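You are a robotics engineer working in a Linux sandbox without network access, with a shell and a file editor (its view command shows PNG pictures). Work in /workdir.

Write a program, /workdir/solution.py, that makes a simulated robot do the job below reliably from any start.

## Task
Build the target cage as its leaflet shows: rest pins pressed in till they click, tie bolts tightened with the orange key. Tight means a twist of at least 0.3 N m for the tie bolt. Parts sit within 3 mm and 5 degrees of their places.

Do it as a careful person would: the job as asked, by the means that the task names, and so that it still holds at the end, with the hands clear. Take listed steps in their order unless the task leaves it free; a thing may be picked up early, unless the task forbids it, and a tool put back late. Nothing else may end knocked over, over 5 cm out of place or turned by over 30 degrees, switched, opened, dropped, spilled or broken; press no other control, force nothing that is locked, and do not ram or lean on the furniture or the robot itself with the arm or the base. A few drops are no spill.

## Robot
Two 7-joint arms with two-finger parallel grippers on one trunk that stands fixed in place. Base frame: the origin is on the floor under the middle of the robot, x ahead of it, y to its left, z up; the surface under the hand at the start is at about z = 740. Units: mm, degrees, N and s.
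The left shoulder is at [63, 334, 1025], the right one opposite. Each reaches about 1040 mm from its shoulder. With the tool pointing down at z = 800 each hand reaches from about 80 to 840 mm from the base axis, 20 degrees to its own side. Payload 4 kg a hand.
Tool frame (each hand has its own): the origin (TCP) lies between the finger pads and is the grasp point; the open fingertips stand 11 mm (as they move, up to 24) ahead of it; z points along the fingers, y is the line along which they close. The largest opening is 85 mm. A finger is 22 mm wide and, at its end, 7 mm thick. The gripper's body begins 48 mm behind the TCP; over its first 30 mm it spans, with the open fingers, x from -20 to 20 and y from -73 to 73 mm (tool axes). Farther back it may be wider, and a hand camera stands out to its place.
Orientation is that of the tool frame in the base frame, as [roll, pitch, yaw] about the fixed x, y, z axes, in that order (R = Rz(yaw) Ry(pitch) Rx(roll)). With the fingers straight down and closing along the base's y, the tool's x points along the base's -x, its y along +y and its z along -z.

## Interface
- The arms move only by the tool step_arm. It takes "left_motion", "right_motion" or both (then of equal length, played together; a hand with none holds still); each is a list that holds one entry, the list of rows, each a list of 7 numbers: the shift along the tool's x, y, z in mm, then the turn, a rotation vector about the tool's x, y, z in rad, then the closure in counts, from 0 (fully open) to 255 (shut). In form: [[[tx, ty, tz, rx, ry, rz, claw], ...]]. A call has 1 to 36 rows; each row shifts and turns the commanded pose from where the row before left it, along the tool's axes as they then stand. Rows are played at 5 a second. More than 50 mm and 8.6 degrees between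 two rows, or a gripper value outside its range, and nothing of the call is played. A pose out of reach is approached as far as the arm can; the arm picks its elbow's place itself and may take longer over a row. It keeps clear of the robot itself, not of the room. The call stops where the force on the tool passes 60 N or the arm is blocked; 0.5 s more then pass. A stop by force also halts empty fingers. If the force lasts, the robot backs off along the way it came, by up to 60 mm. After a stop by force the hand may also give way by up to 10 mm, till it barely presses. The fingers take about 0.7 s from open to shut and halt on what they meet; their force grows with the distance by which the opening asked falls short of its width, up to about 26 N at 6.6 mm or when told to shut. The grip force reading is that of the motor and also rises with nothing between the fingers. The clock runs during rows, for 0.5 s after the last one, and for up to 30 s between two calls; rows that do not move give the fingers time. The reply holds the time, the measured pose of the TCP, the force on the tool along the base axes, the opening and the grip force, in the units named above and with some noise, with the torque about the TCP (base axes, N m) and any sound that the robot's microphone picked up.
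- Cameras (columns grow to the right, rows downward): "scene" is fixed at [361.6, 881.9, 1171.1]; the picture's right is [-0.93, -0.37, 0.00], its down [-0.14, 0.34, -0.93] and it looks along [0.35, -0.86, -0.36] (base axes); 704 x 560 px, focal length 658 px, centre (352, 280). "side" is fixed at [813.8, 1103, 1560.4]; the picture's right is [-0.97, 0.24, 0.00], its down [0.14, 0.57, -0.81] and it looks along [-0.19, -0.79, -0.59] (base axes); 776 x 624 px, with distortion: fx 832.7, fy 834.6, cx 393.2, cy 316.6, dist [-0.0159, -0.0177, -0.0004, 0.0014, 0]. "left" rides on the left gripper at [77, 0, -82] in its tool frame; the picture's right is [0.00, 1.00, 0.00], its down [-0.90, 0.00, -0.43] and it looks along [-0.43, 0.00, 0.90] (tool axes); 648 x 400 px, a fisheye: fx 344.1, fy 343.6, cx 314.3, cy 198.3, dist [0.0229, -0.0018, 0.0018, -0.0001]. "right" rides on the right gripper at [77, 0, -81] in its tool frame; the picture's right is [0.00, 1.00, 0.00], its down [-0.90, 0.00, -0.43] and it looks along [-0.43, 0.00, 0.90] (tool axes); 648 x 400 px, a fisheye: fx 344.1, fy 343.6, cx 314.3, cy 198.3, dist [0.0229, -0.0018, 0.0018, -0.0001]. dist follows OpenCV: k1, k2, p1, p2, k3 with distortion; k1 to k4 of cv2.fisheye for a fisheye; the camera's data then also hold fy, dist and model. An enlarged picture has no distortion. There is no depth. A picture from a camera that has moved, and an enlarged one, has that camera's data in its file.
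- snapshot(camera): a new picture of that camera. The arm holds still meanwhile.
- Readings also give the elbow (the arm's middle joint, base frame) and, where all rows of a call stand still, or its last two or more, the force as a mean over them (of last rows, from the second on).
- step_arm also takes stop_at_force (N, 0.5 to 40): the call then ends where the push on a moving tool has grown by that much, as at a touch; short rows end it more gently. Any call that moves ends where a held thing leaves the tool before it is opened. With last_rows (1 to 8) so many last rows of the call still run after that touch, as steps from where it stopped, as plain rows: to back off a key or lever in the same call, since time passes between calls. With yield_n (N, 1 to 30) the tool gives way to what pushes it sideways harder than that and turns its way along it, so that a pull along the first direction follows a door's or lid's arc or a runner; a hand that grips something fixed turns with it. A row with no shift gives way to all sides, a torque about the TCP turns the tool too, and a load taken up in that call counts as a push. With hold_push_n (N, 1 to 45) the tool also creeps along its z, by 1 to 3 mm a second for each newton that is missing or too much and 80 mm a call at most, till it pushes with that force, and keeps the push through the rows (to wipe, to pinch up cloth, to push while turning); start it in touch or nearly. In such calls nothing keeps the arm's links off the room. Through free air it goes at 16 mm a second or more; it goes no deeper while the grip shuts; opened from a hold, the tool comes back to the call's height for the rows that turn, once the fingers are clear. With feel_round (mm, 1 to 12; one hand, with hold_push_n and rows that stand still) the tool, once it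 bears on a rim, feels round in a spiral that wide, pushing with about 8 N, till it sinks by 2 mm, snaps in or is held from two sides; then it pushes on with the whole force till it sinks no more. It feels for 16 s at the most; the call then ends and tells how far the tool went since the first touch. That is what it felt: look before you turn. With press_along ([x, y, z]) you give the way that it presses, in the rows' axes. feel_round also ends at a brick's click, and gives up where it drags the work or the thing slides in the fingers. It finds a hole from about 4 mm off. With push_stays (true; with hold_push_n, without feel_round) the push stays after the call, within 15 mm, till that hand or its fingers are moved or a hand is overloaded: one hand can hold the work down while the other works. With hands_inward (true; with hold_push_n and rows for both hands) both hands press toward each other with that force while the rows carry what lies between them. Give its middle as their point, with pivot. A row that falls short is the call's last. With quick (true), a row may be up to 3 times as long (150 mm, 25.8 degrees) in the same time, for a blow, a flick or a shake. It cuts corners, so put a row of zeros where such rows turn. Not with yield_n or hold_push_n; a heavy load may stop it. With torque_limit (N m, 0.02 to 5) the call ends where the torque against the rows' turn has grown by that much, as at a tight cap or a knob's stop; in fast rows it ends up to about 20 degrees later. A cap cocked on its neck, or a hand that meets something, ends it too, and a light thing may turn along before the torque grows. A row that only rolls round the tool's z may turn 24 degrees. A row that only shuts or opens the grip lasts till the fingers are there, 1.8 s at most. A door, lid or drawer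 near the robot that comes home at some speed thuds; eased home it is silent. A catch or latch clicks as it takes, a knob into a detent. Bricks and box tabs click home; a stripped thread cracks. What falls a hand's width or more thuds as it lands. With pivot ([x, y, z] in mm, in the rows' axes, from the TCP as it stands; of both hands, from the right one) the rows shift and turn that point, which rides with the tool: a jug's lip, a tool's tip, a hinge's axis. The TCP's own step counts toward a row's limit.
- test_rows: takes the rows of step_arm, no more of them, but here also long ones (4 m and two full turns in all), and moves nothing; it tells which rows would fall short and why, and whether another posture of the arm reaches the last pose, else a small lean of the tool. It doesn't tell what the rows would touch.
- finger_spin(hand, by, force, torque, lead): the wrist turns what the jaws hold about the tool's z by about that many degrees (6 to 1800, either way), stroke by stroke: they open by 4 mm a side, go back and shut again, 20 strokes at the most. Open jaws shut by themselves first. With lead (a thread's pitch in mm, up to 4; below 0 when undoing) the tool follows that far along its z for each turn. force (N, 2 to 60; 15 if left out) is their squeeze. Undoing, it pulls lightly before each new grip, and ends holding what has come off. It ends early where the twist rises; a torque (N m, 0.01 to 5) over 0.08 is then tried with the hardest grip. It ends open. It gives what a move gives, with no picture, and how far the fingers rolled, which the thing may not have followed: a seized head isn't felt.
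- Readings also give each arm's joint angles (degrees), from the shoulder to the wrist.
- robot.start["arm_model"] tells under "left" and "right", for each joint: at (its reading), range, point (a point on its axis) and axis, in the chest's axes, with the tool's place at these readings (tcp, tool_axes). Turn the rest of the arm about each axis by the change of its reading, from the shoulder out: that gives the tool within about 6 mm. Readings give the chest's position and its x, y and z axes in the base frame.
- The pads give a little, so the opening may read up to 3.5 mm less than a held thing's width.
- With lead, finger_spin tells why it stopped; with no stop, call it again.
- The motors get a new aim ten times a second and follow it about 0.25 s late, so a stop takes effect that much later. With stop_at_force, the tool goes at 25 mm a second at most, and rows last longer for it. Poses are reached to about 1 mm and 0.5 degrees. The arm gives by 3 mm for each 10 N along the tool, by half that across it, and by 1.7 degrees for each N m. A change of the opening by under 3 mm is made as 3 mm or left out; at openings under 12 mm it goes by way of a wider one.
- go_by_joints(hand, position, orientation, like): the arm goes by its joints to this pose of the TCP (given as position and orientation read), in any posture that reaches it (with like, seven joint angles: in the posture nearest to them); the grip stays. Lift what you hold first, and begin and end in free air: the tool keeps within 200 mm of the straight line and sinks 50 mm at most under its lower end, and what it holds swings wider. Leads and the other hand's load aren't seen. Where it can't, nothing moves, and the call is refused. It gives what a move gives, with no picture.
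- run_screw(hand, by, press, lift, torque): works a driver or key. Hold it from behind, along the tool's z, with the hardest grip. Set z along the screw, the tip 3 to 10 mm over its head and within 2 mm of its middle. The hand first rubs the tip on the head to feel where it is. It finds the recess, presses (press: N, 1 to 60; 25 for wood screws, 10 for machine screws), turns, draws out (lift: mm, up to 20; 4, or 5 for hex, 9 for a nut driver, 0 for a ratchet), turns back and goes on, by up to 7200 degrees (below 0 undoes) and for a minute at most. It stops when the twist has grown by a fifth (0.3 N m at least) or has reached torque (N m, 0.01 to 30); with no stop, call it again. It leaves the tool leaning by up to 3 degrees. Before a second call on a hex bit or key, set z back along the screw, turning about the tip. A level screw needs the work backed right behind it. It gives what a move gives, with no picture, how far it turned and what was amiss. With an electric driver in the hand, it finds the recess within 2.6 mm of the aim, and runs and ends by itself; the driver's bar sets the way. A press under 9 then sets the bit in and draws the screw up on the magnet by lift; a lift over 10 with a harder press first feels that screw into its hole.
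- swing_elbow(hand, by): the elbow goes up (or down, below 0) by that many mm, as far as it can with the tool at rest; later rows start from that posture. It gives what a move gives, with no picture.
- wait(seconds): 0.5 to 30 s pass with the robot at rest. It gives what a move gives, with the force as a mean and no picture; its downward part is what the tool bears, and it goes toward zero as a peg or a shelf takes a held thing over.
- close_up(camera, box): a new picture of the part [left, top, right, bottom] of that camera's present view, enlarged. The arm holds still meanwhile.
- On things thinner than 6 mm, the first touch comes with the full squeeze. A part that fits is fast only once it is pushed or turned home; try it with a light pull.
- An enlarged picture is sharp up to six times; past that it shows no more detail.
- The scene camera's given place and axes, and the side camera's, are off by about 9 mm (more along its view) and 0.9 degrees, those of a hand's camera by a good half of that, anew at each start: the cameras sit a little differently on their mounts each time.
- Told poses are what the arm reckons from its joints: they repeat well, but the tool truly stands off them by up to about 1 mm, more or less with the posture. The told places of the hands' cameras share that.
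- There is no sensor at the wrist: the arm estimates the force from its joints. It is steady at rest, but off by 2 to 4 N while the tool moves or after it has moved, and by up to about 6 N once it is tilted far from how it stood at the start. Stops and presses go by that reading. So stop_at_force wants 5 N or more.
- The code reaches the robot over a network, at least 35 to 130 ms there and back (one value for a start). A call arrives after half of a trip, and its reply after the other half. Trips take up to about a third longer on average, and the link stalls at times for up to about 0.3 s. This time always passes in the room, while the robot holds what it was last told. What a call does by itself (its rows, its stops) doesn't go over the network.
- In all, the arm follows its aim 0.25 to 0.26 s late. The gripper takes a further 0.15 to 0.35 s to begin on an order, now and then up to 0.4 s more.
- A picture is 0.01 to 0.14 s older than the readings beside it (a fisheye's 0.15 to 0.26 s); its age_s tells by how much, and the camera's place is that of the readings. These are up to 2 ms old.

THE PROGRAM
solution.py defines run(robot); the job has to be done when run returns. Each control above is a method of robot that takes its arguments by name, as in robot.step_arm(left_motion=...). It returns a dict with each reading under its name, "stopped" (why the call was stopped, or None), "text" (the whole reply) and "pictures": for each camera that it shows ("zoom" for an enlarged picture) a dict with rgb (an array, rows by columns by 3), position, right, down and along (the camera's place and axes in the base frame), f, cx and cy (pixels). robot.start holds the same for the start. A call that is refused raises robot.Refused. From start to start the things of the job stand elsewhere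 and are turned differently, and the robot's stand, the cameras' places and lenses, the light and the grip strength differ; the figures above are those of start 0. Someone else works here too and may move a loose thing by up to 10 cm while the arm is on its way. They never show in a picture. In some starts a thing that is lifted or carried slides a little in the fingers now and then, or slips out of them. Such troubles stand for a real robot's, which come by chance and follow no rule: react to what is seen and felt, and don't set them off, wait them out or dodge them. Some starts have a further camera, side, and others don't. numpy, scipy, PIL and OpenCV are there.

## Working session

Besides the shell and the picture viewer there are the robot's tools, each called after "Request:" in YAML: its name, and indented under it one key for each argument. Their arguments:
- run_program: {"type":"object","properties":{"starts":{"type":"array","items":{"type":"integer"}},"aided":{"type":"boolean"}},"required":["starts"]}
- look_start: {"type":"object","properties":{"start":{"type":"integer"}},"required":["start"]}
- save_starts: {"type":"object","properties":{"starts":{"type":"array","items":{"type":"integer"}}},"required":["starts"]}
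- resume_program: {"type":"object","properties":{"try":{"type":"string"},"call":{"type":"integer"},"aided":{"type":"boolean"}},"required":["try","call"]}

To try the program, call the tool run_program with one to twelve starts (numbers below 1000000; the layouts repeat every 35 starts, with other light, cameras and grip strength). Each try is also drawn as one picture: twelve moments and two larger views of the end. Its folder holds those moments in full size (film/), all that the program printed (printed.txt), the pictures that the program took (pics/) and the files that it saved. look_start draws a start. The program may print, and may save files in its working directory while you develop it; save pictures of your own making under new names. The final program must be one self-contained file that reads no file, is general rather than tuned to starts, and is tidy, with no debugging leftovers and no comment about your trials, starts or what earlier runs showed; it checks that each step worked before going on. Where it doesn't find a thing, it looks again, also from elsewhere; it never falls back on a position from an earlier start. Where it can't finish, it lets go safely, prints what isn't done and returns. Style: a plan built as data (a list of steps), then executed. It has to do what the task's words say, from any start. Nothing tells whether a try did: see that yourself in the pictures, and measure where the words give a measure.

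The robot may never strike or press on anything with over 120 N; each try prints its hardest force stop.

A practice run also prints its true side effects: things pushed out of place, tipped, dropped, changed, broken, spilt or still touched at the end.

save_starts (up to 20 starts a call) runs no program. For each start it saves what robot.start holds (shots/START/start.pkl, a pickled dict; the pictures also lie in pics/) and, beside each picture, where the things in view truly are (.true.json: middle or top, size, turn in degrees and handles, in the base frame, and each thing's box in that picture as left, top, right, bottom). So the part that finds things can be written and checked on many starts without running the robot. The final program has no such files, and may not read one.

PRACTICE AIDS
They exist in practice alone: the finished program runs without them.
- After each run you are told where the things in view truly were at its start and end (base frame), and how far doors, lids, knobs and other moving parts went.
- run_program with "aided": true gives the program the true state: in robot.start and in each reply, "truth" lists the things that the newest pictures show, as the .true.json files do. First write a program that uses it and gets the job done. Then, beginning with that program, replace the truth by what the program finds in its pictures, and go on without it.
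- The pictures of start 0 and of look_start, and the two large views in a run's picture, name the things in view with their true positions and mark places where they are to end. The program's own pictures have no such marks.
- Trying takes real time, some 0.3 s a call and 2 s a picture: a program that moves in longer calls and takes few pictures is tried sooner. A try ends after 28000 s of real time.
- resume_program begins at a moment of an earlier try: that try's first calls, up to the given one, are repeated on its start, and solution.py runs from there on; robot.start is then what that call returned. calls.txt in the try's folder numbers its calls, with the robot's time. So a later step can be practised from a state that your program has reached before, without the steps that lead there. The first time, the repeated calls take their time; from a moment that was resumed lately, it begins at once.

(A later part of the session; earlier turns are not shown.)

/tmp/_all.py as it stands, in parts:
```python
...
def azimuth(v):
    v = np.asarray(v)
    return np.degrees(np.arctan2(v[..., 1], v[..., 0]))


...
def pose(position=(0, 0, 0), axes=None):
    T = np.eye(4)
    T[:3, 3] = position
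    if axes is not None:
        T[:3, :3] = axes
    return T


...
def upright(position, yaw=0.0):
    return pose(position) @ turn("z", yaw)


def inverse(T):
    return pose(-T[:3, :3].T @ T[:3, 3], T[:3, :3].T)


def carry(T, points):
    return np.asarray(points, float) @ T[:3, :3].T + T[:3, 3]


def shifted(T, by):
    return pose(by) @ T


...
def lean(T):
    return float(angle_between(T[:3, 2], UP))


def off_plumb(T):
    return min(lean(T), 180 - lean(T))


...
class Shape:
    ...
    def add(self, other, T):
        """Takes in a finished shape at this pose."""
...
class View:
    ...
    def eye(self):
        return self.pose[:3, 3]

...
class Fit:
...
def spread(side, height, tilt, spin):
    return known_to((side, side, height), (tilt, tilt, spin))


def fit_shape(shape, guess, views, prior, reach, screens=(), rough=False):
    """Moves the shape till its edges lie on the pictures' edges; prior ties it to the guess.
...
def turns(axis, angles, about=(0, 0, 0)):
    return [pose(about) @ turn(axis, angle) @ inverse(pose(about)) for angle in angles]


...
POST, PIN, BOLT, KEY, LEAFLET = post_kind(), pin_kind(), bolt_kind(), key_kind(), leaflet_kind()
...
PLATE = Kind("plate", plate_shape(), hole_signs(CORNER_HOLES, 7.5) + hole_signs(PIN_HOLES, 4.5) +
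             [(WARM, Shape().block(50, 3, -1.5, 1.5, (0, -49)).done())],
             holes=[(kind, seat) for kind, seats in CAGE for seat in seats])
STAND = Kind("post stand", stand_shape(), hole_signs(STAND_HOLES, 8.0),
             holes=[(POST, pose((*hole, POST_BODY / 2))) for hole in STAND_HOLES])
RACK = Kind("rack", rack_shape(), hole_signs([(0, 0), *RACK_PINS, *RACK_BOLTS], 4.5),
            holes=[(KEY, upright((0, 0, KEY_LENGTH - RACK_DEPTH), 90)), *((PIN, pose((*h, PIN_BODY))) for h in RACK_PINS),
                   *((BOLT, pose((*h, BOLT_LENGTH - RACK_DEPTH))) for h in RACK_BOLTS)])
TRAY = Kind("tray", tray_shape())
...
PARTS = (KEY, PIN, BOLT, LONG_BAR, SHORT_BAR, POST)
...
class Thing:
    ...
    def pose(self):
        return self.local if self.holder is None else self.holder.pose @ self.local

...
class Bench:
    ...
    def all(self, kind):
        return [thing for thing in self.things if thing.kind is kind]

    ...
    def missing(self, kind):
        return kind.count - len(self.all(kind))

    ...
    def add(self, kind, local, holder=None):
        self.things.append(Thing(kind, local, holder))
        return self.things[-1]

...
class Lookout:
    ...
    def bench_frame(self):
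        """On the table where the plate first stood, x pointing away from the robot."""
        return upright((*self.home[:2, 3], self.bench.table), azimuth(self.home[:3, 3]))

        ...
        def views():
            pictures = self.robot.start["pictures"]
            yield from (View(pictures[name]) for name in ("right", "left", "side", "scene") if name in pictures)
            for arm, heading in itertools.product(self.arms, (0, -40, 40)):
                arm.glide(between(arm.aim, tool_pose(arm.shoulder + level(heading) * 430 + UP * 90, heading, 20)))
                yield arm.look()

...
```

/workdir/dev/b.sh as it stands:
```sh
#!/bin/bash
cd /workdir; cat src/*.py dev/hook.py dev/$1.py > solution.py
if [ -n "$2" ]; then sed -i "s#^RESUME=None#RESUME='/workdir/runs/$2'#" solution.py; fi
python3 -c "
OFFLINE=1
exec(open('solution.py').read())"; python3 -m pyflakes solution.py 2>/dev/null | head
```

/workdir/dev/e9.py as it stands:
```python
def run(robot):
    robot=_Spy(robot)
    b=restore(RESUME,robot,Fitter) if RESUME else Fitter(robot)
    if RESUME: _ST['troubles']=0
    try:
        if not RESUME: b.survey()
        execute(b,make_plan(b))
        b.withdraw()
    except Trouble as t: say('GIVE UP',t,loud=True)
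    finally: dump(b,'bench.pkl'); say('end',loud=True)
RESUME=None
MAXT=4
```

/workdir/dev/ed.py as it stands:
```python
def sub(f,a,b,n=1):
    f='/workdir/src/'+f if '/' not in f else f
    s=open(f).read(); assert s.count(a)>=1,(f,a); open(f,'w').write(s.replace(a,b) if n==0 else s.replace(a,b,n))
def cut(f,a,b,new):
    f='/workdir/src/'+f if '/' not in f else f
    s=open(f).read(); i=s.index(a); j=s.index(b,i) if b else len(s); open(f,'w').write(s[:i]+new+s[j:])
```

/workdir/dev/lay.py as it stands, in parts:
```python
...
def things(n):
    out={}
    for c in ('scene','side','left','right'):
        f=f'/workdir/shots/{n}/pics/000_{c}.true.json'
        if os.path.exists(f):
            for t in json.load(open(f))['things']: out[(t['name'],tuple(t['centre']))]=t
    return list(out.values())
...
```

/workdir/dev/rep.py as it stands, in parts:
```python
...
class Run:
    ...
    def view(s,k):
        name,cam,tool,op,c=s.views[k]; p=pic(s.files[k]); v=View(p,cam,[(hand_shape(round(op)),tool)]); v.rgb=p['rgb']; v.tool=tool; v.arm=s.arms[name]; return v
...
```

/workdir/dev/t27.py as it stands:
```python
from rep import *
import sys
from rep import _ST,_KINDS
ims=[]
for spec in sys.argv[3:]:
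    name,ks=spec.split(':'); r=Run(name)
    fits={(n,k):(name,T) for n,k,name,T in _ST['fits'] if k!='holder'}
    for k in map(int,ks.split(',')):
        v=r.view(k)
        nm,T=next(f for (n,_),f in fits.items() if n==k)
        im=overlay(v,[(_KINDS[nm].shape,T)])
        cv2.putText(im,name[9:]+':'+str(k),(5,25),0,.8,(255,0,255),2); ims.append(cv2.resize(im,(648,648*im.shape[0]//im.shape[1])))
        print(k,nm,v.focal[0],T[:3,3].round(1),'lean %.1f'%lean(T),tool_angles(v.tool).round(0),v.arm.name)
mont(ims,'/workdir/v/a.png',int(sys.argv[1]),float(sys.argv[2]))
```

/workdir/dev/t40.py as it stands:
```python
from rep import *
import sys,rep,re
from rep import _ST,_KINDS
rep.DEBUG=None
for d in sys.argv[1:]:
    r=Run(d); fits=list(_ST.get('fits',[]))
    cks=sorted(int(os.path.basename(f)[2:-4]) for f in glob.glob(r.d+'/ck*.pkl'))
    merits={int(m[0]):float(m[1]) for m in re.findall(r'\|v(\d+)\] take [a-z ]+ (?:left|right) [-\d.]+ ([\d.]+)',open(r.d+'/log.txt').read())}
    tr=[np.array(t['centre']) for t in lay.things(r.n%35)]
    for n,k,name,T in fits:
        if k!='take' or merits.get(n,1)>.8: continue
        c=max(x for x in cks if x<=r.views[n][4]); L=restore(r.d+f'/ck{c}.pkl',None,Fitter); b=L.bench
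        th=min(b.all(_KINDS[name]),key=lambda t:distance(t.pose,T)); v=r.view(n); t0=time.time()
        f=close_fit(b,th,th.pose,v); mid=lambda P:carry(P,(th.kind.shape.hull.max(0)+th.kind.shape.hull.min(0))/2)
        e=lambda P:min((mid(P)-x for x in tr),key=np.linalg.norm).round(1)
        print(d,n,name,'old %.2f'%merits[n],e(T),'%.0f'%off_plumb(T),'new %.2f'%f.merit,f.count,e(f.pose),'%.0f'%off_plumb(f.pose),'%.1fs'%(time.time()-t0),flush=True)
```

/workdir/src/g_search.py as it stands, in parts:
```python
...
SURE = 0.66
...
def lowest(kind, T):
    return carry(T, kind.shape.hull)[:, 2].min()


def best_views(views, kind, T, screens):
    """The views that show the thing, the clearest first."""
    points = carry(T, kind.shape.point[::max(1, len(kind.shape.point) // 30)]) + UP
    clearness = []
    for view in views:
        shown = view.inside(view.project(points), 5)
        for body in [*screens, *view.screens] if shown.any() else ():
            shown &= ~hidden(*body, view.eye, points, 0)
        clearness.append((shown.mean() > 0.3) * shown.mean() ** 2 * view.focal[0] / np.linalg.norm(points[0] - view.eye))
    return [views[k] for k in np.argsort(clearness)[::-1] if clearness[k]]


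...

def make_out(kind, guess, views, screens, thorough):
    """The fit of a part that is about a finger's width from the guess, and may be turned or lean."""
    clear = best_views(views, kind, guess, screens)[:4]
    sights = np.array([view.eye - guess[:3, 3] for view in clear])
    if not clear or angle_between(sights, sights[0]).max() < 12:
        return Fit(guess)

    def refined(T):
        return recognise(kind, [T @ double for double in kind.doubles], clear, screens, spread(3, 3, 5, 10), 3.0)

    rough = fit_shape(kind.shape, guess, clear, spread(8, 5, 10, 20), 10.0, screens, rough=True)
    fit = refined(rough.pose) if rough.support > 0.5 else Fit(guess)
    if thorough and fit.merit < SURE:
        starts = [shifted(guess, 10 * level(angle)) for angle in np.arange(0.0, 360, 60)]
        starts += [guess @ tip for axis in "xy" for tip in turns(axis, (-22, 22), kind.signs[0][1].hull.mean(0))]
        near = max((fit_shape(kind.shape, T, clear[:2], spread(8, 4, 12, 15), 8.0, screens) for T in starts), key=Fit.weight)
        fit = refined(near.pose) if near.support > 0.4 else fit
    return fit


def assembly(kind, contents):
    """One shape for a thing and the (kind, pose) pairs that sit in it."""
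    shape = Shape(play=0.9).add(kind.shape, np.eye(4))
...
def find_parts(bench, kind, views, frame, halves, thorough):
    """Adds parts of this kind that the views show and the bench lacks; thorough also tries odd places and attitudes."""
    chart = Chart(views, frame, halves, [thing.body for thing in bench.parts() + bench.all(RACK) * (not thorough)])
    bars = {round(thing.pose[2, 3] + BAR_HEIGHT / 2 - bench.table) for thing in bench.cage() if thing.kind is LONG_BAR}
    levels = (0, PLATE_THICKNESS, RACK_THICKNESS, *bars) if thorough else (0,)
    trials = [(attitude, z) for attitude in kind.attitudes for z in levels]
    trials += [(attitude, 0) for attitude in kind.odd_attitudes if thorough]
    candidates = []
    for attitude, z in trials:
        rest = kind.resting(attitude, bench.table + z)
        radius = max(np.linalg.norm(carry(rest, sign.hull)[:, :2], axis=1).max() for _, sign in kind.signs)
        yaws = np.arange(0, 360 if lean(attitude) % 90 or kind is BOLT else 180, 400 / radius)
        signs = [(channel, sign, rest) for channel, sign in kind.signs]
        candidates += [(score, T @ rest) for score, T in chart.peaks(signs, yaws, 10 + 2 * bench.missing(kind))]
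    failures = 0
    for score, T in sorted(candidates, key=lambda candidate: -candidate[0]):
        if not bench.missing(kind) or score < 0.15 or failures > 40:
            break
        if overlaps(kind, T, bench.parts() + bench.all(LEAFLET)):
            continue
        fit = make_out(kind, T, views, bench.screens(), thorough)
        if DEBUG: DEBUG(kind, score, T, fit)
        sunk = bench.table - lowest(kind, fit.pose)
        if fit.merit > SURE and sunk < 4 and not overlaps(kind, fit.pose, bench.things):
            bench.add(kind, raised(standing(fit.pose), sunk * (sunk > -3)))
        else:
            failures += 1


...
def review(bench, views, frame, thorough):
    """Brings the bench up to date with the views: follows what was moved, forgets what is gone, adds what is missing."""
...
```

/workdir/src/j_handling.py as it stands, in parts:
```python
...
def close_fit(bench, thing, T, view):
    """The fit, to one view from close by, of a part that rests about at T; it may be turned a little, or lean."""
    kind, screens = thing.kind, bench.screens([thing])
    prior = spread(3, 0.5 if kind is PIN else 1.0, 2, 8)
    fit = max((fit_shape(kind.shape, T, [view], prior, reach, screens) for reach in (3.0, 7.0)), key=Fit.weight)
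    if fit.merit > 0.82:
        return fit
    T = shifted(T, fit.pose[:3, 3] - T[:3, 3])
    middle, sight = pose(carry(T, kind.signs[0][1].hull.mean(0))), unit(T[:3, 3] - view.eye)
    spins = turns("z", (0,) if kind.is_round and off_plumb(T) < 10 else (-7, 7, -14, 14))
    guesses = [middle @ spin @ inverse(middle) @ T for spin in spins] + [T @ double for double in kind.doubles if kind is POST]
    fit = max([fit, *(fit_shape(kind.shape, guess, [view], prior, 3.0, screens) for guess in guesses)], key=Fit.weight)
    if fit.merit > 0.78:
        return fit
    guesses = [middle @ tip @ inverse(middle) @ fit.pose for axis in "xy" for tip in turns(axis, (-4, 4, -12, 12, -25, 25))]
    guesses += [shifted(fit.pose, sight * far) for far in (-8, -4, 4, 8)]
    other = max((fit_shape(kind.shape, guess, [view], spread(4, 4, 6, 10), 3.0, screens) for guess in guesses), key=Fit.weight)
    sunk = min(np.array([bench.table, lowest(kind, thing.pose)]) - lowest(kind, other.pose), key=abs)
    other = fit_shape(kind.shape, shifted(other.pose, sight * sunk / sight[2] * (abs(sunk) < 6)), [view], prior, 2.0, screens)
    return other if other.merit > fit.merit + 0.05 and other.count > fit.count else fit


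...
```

```bash
cd /workdir; for s in 1 3 7 9 12 24 0 33; do echo "== $s"; grep -h "lower" runs/021_start$s/log.txt | cut -d']' -f2- | awk '$4>9 && $4<11' | head -9 | cut -c1-110; done; cat dev/t27.py >/dev/null; python3 dev/t27.py 3 .6 021_start9:41,46,51 021_start7:187,192 021_start24:69
```

```text
== 1
 lower (0, 0) 10.0 6.32 -3.28 [4.37, -2.43] [-3.2, 2.8, 19.8] 
 lower (0, 0) 10.0 4.73 -1.07 [2.26, -1.1] [-7.1, 0.5, 16.4] snap
 lower (0, 0) 10.0 3.91 -2.29 [2.4, -1.69] [-6.6, 3.1, 17.1] snap
 lower (0, 0) 10.0 4.52 -3.48 [5.07, -0.9] [-6.8, 2.9, 20.4] 
== 3
 lower (0, 0) 10.0 10.39 10.39 [0.41, -0.44] [0.8, 0.6, 0.4] 
 lower (1.2, 0) 10.0 10.19 10.19 [-0.78, 0.07] [0.3, 0.7, 1.1] 
 lower (-1.2, 0) 10.0 10.49 10.49 [-0.21, 0.25] [-0.3, 0.3, 1.1] 
 lower (0, 1.2) 10.0 10.39 10.39 [-0.1, 0.08] [-0.3, 0.3, 1.3] 
 lower (0, -1.2) 10.0 6.29 0.09 [1.62, -1.05] [-4.5, 1.6, 19.4] snap
 lower (0, 0) 10.0 9.98 9.98 [-0.9, -1.26] [-0.2, -0.1, 0.3] 
 lower (1.2, 0) 10.0 9.68 9.68 [-1.13, -0.51] [-1.6, -1.4, 1.2] 
 lower (-1.2, 0) 10.0 10.18 10.18 [-0.16, -0.01] [-0.8, 1.2, 0.8] 
 lower (0, 1.2) 10.0 10.38 10.38 [0.25, -0.09] [0.3, 0.7, 1.1] 
== 7
 lower (0, 0) 10.0 9.85 9.85 [0.14, 0.51] [-0.4, -0.3, 1.7] 
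 lower (1.2, 0) 10.0 9.65 9.65 [-0.55, -0.55] [0.5, 0.2, 1.5] 
 lower (-1.2, 0) 10.0 4.85 -0.45 [1.04, -0.33] [-1.3, -0.7, 14.1] snap
 lower (0, 0) 10.0 10.72 10.72 [0.77, 0.61] [-1.1, 0.3, -0.2] 
 lower (1.2, 0) 10.0 10.52 10.52 [0.09, -0.04] [1.0, 1.0, 2.1] 
 lower (-1.2, 0) 10.0 6.52 0.32 [1.56, -0.54] [-0.3, -2.7, 15.5] snap
 lower (0, 0) 10.0 5.37 -0.23 [0.86, -0.75] [-1.8, -0.2, 14.9] snap
== 9
 lower (0, 0) 10.0 9.37 9.37 [-0.36, -0.46] [-1.6, -1.2, 0.0] 
 lower (1.2, 0) 10.0 9.57 9.57 [-0.23, -0.76] [-1.6, -1.2, 0.9] 
 lower (-1.2, 0) 10.0 4.97 -0.63 [2.11, -0.97] [-4.5, 1.1, 16.6] snap
 lower (0, 0) 10.0 5.47 -0.33 [0.75, -0.01] [-4.3, 1.1, 9.9] snap
 lower (0, 0) 10.0 9.34 9.34 [0.01, -0.03] [0.4, -1.8, -1.3] 
 lower (1.2, 0) 10.0 9.44 9.44 [0.52, -0.24] [-2.0, -1.6, -0.5] 
 lower (-1.2, 0) 10.0 5.24 -0.56 [0.41, -0.32] [-3.8, 3.6, 15.5] snap
== 12
 lower (0, 0) 10.0 5.71 0.91 [1.19, 1.07] [-2.5, 2.5, 16.5] snap
 lower (0, 0) 10.0 9.8 9.8 [-0.44, 0.41] [1.7, -1.2, 1.6] 
 lower (1.2, 0) 10.0 9.9 9.9 [0.58, -0.24] [0.8, -2.5, 0.3] 
 lower (-1.2, 0) 10.0 4.8 -1.2 [1.34, 0.36] [0.6, 0.4, 12.3] snap
 lower (0, 0) 10.0 10.07 10.07 [0.52, -0.39] [1.2, -1.6, 1.3] 
 lower (1.2, 0) 10.0 5.37 0.07 [-0.34, 0.9] [-2.7, 1.7, 15.3] snap
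== 24
 lower (0, 0) 10.0 5.22 -0.48 [0.45, -0.77] [-5.1, 3.4, 11.2] snap
 lower (0, 0) 10.0 4.78 -0.32 [1.51, -0.88] [-6.3, 2.9, 19.6] snap
 lower (0, 0) 10.0 4.55 -0.45 [0.87, -0.7] [-5.9, 2.1, 11.5] snap
== 0
 lower (0, 0) 10.0 5.23 -0.57 [0.64, 0.29] [0.5, 2.5, 13.1] snap
 lower (0, 0) 10.0 4.48 -2.12 [4.02, -1.37] [0.1, 4.2, 25.4] 
== 33
 lower (0, 0) 10.0 9.11 9.11 [-0.4, 0.73] [0.0, 1.2, 2.0] 
 lower (1.2, 0) 10.0 6.21 1.61 [3.91, 0.55] [-9.0, 7.6, 33.7] 
 lower (0, 0) 10.0 9.33 9.33 [0.27, 0.83] [-1.6, 0.5, 1.4] 
 lower (1.2, 0) 10.0 9.33 9.33 [-0.33, 0.25] [-3.5, 0.4, -1.0] 
 lower (-1.2, 0) 10.0 4.73 -0.77 [0.36, 1.91] [-6.3, -2.5, 17.0] snap
 lower (0, 0) 10.0 9.23 9.23 [-0.33, 0.64] [-2.8, 1.8, 0.9] 
 lower (1.2, 0) 10.0 9.23 9.23 [-0.02, 0.46] [-0.7, -1.2, 2.0] 
 lower (-1.2, 0) 10.0 9.23 9.23 [0.47, -0.29] [-2.2, 0.2, 0.6] 
 lower (0, 1.2) 10.0 4.83 1.73 [2.75, 3.55] [-9.5, -4.1, 28.5] 
41 post 1249.3 [543.2 201.5 762.7] lean 99.8 [ 84. -25.   0.] left
46 post 1203.7 [545.2 199.8 763.1] lean 93.1 [-93. -35.  -0.] left
51 post 1210.7 [544.4 200.6 763.1] lean 92.0 [-93. -35.  -0.] left
187 key 976.1 [ 450.6 -228.7  824.9] lean 0.3 [94.  5. -0.] right
192 key 971.5 [ 450.3 -228.7  824.9] lean 0.0 [94.  5.  0.] right
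69 post 1287.0 [610.8 291.2 763.2] lean 90.2 [ 75. -35.   0.] left
```

View /workdir/v/a.png

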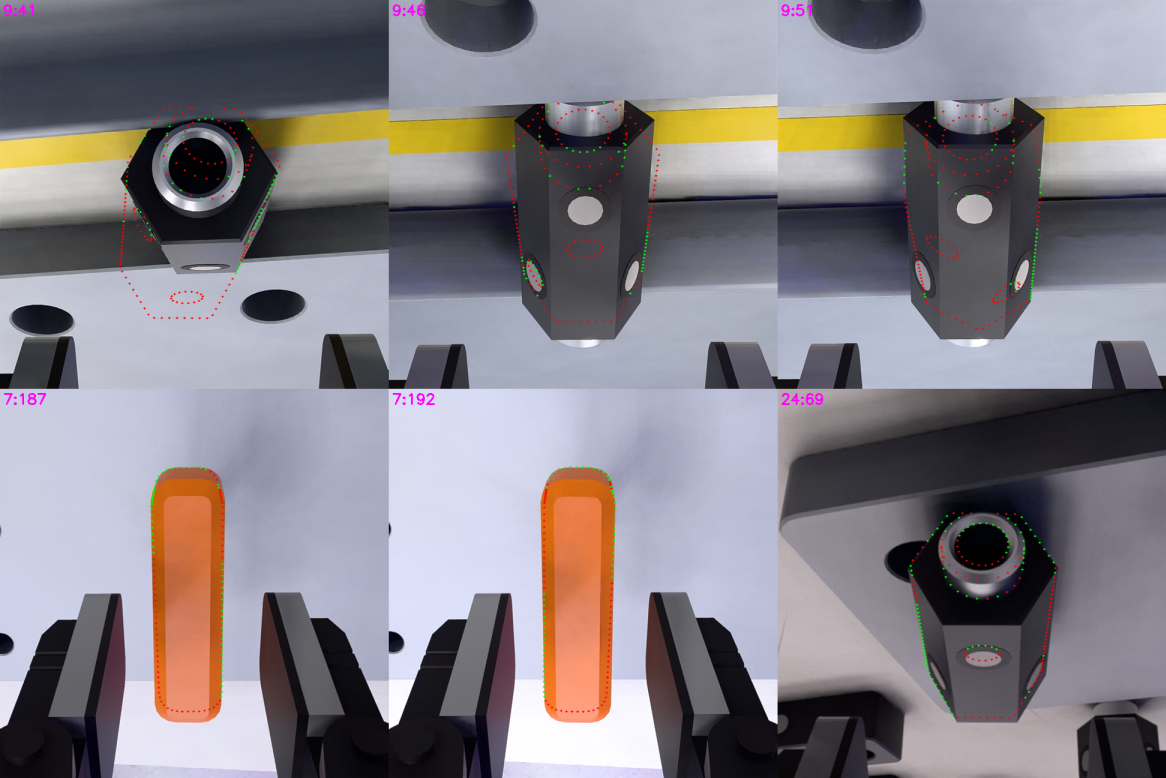

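```bash
cd /workdir/dev; cat > p.py <<'E'
from ed import *
f='j_handling.py'
cut(f,'    guesses = [middle @ tip @','    return other if','''    guesses = tipped(kind, fit.pose, (-4, 4, -12, 12, -25, 25)) + [shifted(fit.pose, sight * far) for far in (-8, -4, 4, 8)]
    other = max((fit_shape(kind.shape, guess, [view], spread(4, 4, 6, 10), 3.0, screens) for guess in guesses), key=Fit.weight)
    sunk = bench.table - lowest(kind, other.pose)
    other = fit_shape(kind.shape, shifted(other.pose, sight * sunk / sight[2] * (sunk > -5)), [view], prior, 2.0, screens)
''')
f='g_search.py'
sub(f,'''def best_views(''','''def tipped(kind, T, angles):
    """T tipped by the angles, lengthwise and sideways; a post also with each of its turns."""
    frame = upright(carry(T, kind.signs[0][1].hull.mean(0)), azimuth(T[:3, 2 if off_plumb(T) > 30 else 0]))
    return [frame @ tip @ inverse(frame) @ T @ double for axis in "xy" for tip in turns(axis, angles)
            for double in (kind.doubles if kind is POST and axis == "y" else [np.eye(4)])]


def best_views(''')
sub(f,'''        starts += [guess @ tip for axis in "xy" for tip in turns(axis, (-22, 22), kind.signs[0][1].hull.mean(0))]
''','''        starts += tipped(kind, guess, (-22, 22))
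''')
sub(f,'''        fit = refined(near.pose) if near.support > 0.4 else fit
''','''        fit = refined(near.pose) if near.support > 0.4 else fit
    if SURE < fit.merit < 0.8 and lowest(kind, fit.pose) > table + 3:
        near = max((fit_shape(kind.shape, T, clear[:2], spread(5, 4, 8, 10), 4.0, screens)
                    for T in tipped(kind, fit.pose, (-24, -12, 12, 24))), key=Fit.weight)
        fit = max(fit, refined(near.pose), key=lambda fit: fit.merit)
''')
sub(f,'''def make_out(kind, guess, views, screens, thorough):
    """The fit of a part that is about a finger's width from the guess, and may be turned or lean."""
''','''def make_out(bench, kind, guess, views, thorough):
    """The fit of a part that is about a finger's width from the guess, and may be turned or lean."""
    screens = bench.screens()
''')
sub(f,'> table + 3','> bench.table + 3')
sub(f,'make_out(kind, T, views, bench.screens(), thorough)','make_out(bench, kind, T, views, thorough)')
E
python3 p.py; cat > t21.py <<'E'
from rep import *
import rep
for name in sys.argv[1:]:
    r=Run(name); V=[r.view(k) for k in range(min(32,len(r.views))) if r.views[k][3]>80]; V=[v for v in V if v.lens is not None][:10]
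    b=Bench(); b.table=r.b.table; b.add(PLATE,r.L.home); log=[]
    def D(k,*a):
        if isinstance(k,Kind) and a[0]: log.append((k,a[0],a[2]))
        if k=='tray': print('tray %.2f'%a[0],a[1],end=' ')
    rep.DEBUG=D
    for th in (False,True):
        t0=time.time(); review(b,V,r.L.bench_frame(),th); miss={k.name:b.missing(k) for k in (RACK,LEAFLET,STAND,TRAY,*PARTS) if b.missing(k)}
        print(name,th,miss,'%.0fs'%(time.time()-t0),end=' | ')
        if not miss: break
    T=[np.array(t['centre']) for t in lay.things(r.n%35) if 'post' in t['name']]
    print('posts',[(int(off_plumb(t.pose)),round(float(min(np.linalg.norm(t.pose[:3,3]-c) for c in T)),1)) for t in b.all(POST) if off_plumb(t.pose)>0 or min(np.linalg.norm(t.pose[:3,3]-c) for c in T)>3.5],flush=True)
E
(python3 t40.py 021_start{7,9,24} > /tmp/o1 2>&1;python3 t21.py 021_start{1,3,7,9,12,24,0,33} >> /tmp/o1 2>&1) & python3 t21.py 020_start{2,5,6,9,15,17,18,20,25,28} > /tmp/o2 2>&1; wait; grep -v "rest pin old" /tmp/o1; cat /tmp/o2
```

```text
021_start7 109 post old 0.79 [ 56.7 -54.6  11. ] 1 new 0.79 86 [ 56.7 -54.6  11. ] 1 0.2s
021_start7 187 key old 0.53 [-82.2 -33.6 -26.6] 0 new 1.00 106 [-81.3 -33.3 -20.9] 3 0.6s
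021_start7 192 key old 0.52 [-82.7 -33.7 -26.6] 0 new 0.99 112 [-81.4 -33.3 -21.1] 2 0.6s
021_start9 41 post old 0.29 [-2.8 -3.5  2.7] 80 new 0.44 84 [-3.1 -7.9 -1.9] 69 0.9s
021_start9 46 post old 0.28 [-0.8 -5.2  3.1] 87 new 0.90 147 [-0.7 -0.9  0.2] 63 0.9s
021_start9 51 post old 0.22 [-1.6 -4.4  3.1] 88 new 0.91 146 [-1.1 -1.7  0. ] 64 0.9s
021_start9 56 post old 0.21 [-1.5 -4.8  3.2] 88 new 0.90 143 [-0.9 -1.5  0. ] 64 0.9s
021_start9 61 post old 0.18 [-0.4 -3.9  3.3] 88 new 0.90 143 [-0.9 -1.4 -0. ] 64 0.9s
021_start24 69 post old 0.52 [ 81.8 -43.8  -6.8] 90 new 0.90 169 [ 83.1 -40.8  -4.2] 89 0.8s
tray 0.88 432 [  12|  11|t407|c281|v70] review 10 False {}
021_start1 False {} 11s | posts [(0, 4.2)]
tray 0.94 436 [  28|  24|t778|c569|v117] review 10 False {'post': 1}
021_start3 False {'post': 1} 15s | [  51|  46|t778|c569|v117] review 10 True {}
021_start3 True {} 23s | posts [(63, 2.5), (73, 3.6)]
tray 0.90 504 [  63|  58|t1732|c898|v192] review 10 False {}
021_start7 False {} 11s | posts []
tray 0.94 452 [  77|  71|t433|c241|v61] review 10 False {'long bar': 1, 'post': 1}
021_start9 False {'long bar': 1, 'post': 1} 13s | [  97|  92|t433|c241|v61] review 10 True {}
021_start9 True {} 21s | posts [(62, 1.4)]
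tray 0.91 294 [ 110| 104|t1369|c618|v153] review 10 False {'post': 1}
021_start12 False {'post': 1} 13s | [ 129| 123|t1369|c618|v153] review 10 True {}
021_start12 True {} 19s | posts []
tray 0.87 382 [ 139| 133|t484|c309|v76] review 10 False {}
021_start24 False {} 10s | posts [(89, 2.2), (84, 3.2), (88, 1.0)]
tray 0.29 104 [ 154| 147|t476|c270|v70] review 10 False {'rest pin': 1, 'post': 1}
021_start0 False {'tray': 1, 'rest pin': 1, 'post': 1} 14s | tray 0.29 98 [ 209| 202|t476|c270|v70] review 10 True {'rest pin': 1, 'post': 1}
021_start0 True {'tray': 1, 'rest pin': 1, 'post': 1} 55s | posts [(89, 1.5), (89, 1.3)]
tray 0.97 433 [ 223| 216|t1045|c713|v148] review 10 False {'post': 1}
021_start33 False {'post': 1} 13s | [ 237| 230|t1045|c713|v148] review 10 True {}
021_start33 True {} 14s | posts [(0, 1.7), (0, 1.9), (89, 2.0)]
tray 0.95 465 [  13|  12|t194|c98|v25] review 10 False {'post': 1}
020_start2 False {'post': 1} 12s | [  28|  24|t194|c98|v25] review 10 True {}
020_start2 True {} 15s | posts [(0, 1.2), (65, 0.8)]
tray 0.97 448 [  45|  37|t168|c95|v25] review 10 False {'post': 1}
020_start5 False {'post': 1} 17s | [  58|  49|t168|c95|v25] review 10 True {}
020_start5 True {} 12s | posts [(70, 3.2)]
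tray 0.90 518 [  70|  62|t209|c99|v25] review 10 False {'post': 1}
020_start6 False {'post': 1} 12s | [  82|  73|t209|c99|v25] review 10 True {}
020_start6 True {} 12s | posts [(65, 0.8)]
tray 0.94 451 [  93|  85|t210|c101|v25] review 10 False {'post': 1}
020_start9 False {'post': 1} 11s | [ 111| 102|t210|c101|v25] review 10 True {'post': 1}
020_start9 True {'post': 1} 18s | posts []
tray 0.97 535 [ 123| 115|t277|c126|v33] review 10 False {'post': 1}
020_start15 False {'post': 1} 12s | [ 156| 147|t277|c126|v33] review 10 True {'post': 1}
020_start15 True {'post': 1} 33s | posts []
tray 0.93 434 [ 169| 160|t248|c110|v29] review 10 False {'post': 2}
020_start17 False {'post': 2} 12s | [ 203| 194|t248|c110|v29] review 10 True {'post': 2}
020_start17 True {'post': 2} 34s | posts [(88, 2.2), (65, 2.6)]
tray 0.89 485 [ 214| 204|t172|c94|v25] review 10 False {}
020_start18 False {} 10s | posts [(81, 2.8), (89, 2.6)]
tray 0.95 512 [ 227| 217|t297|c125|v33] review 10 False {'post': 1}
020_start20 False {'post': 1} 13s | [ 267| 257|t297|c125|v33] review 10 True {'post': 1}
020_start20 True {'post': 1} 41s | posts []
tray 0.72 320 [ 279| 269|t184|c90|v22] review 10 False {}
020_start25 False {} 11s | posts [(0, 2.0), (0, 3.8), (81, 2.0)]
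[ 291| 281|t214|c125|v41] review 10 False {'rack': 1, 'leaflet': 1, 'post stand': 1, 'key': 1, 'rest pin': 3, 'tie bolt': 4, 'long bar': 2, 'short bar': 2, 'post': 7}
020_start28 False {'rack': 1, 'leaflet': 1, 'post stand': 1, 'tray': 1, 'key': 1, 'rest pin': 3, 'tie bolt': 4, 'long bar': 2, 'short bar': 2, 'post': 7} 12s | [ 357| 348|t214|c125|v41] review 10 True {'rack': 1, 'leaflet': 1, 'post stand': 1, 'key': 1, 'rest pin': 2, 'tie bolt': 4, 'long bar': 2, 'short bar': 2, 'post': 6}
020_start28 True {'rack': 1, 'leaflet': 1, 'post stand': 1, 'tray': 1, 'key': 1, 'rest pin': 2, 'tie bolt': 4, 'long bar': 2, 'short bar': 2, 'post': 6} 66s | posts [(0, 10.9), (0, 5.3)]
```

```bash
cd /workdir; sed -i 's/^MAXT=4/MAXT=6/' dev/e9.py; dev/b.sh e9
```

```text
(no output)
```

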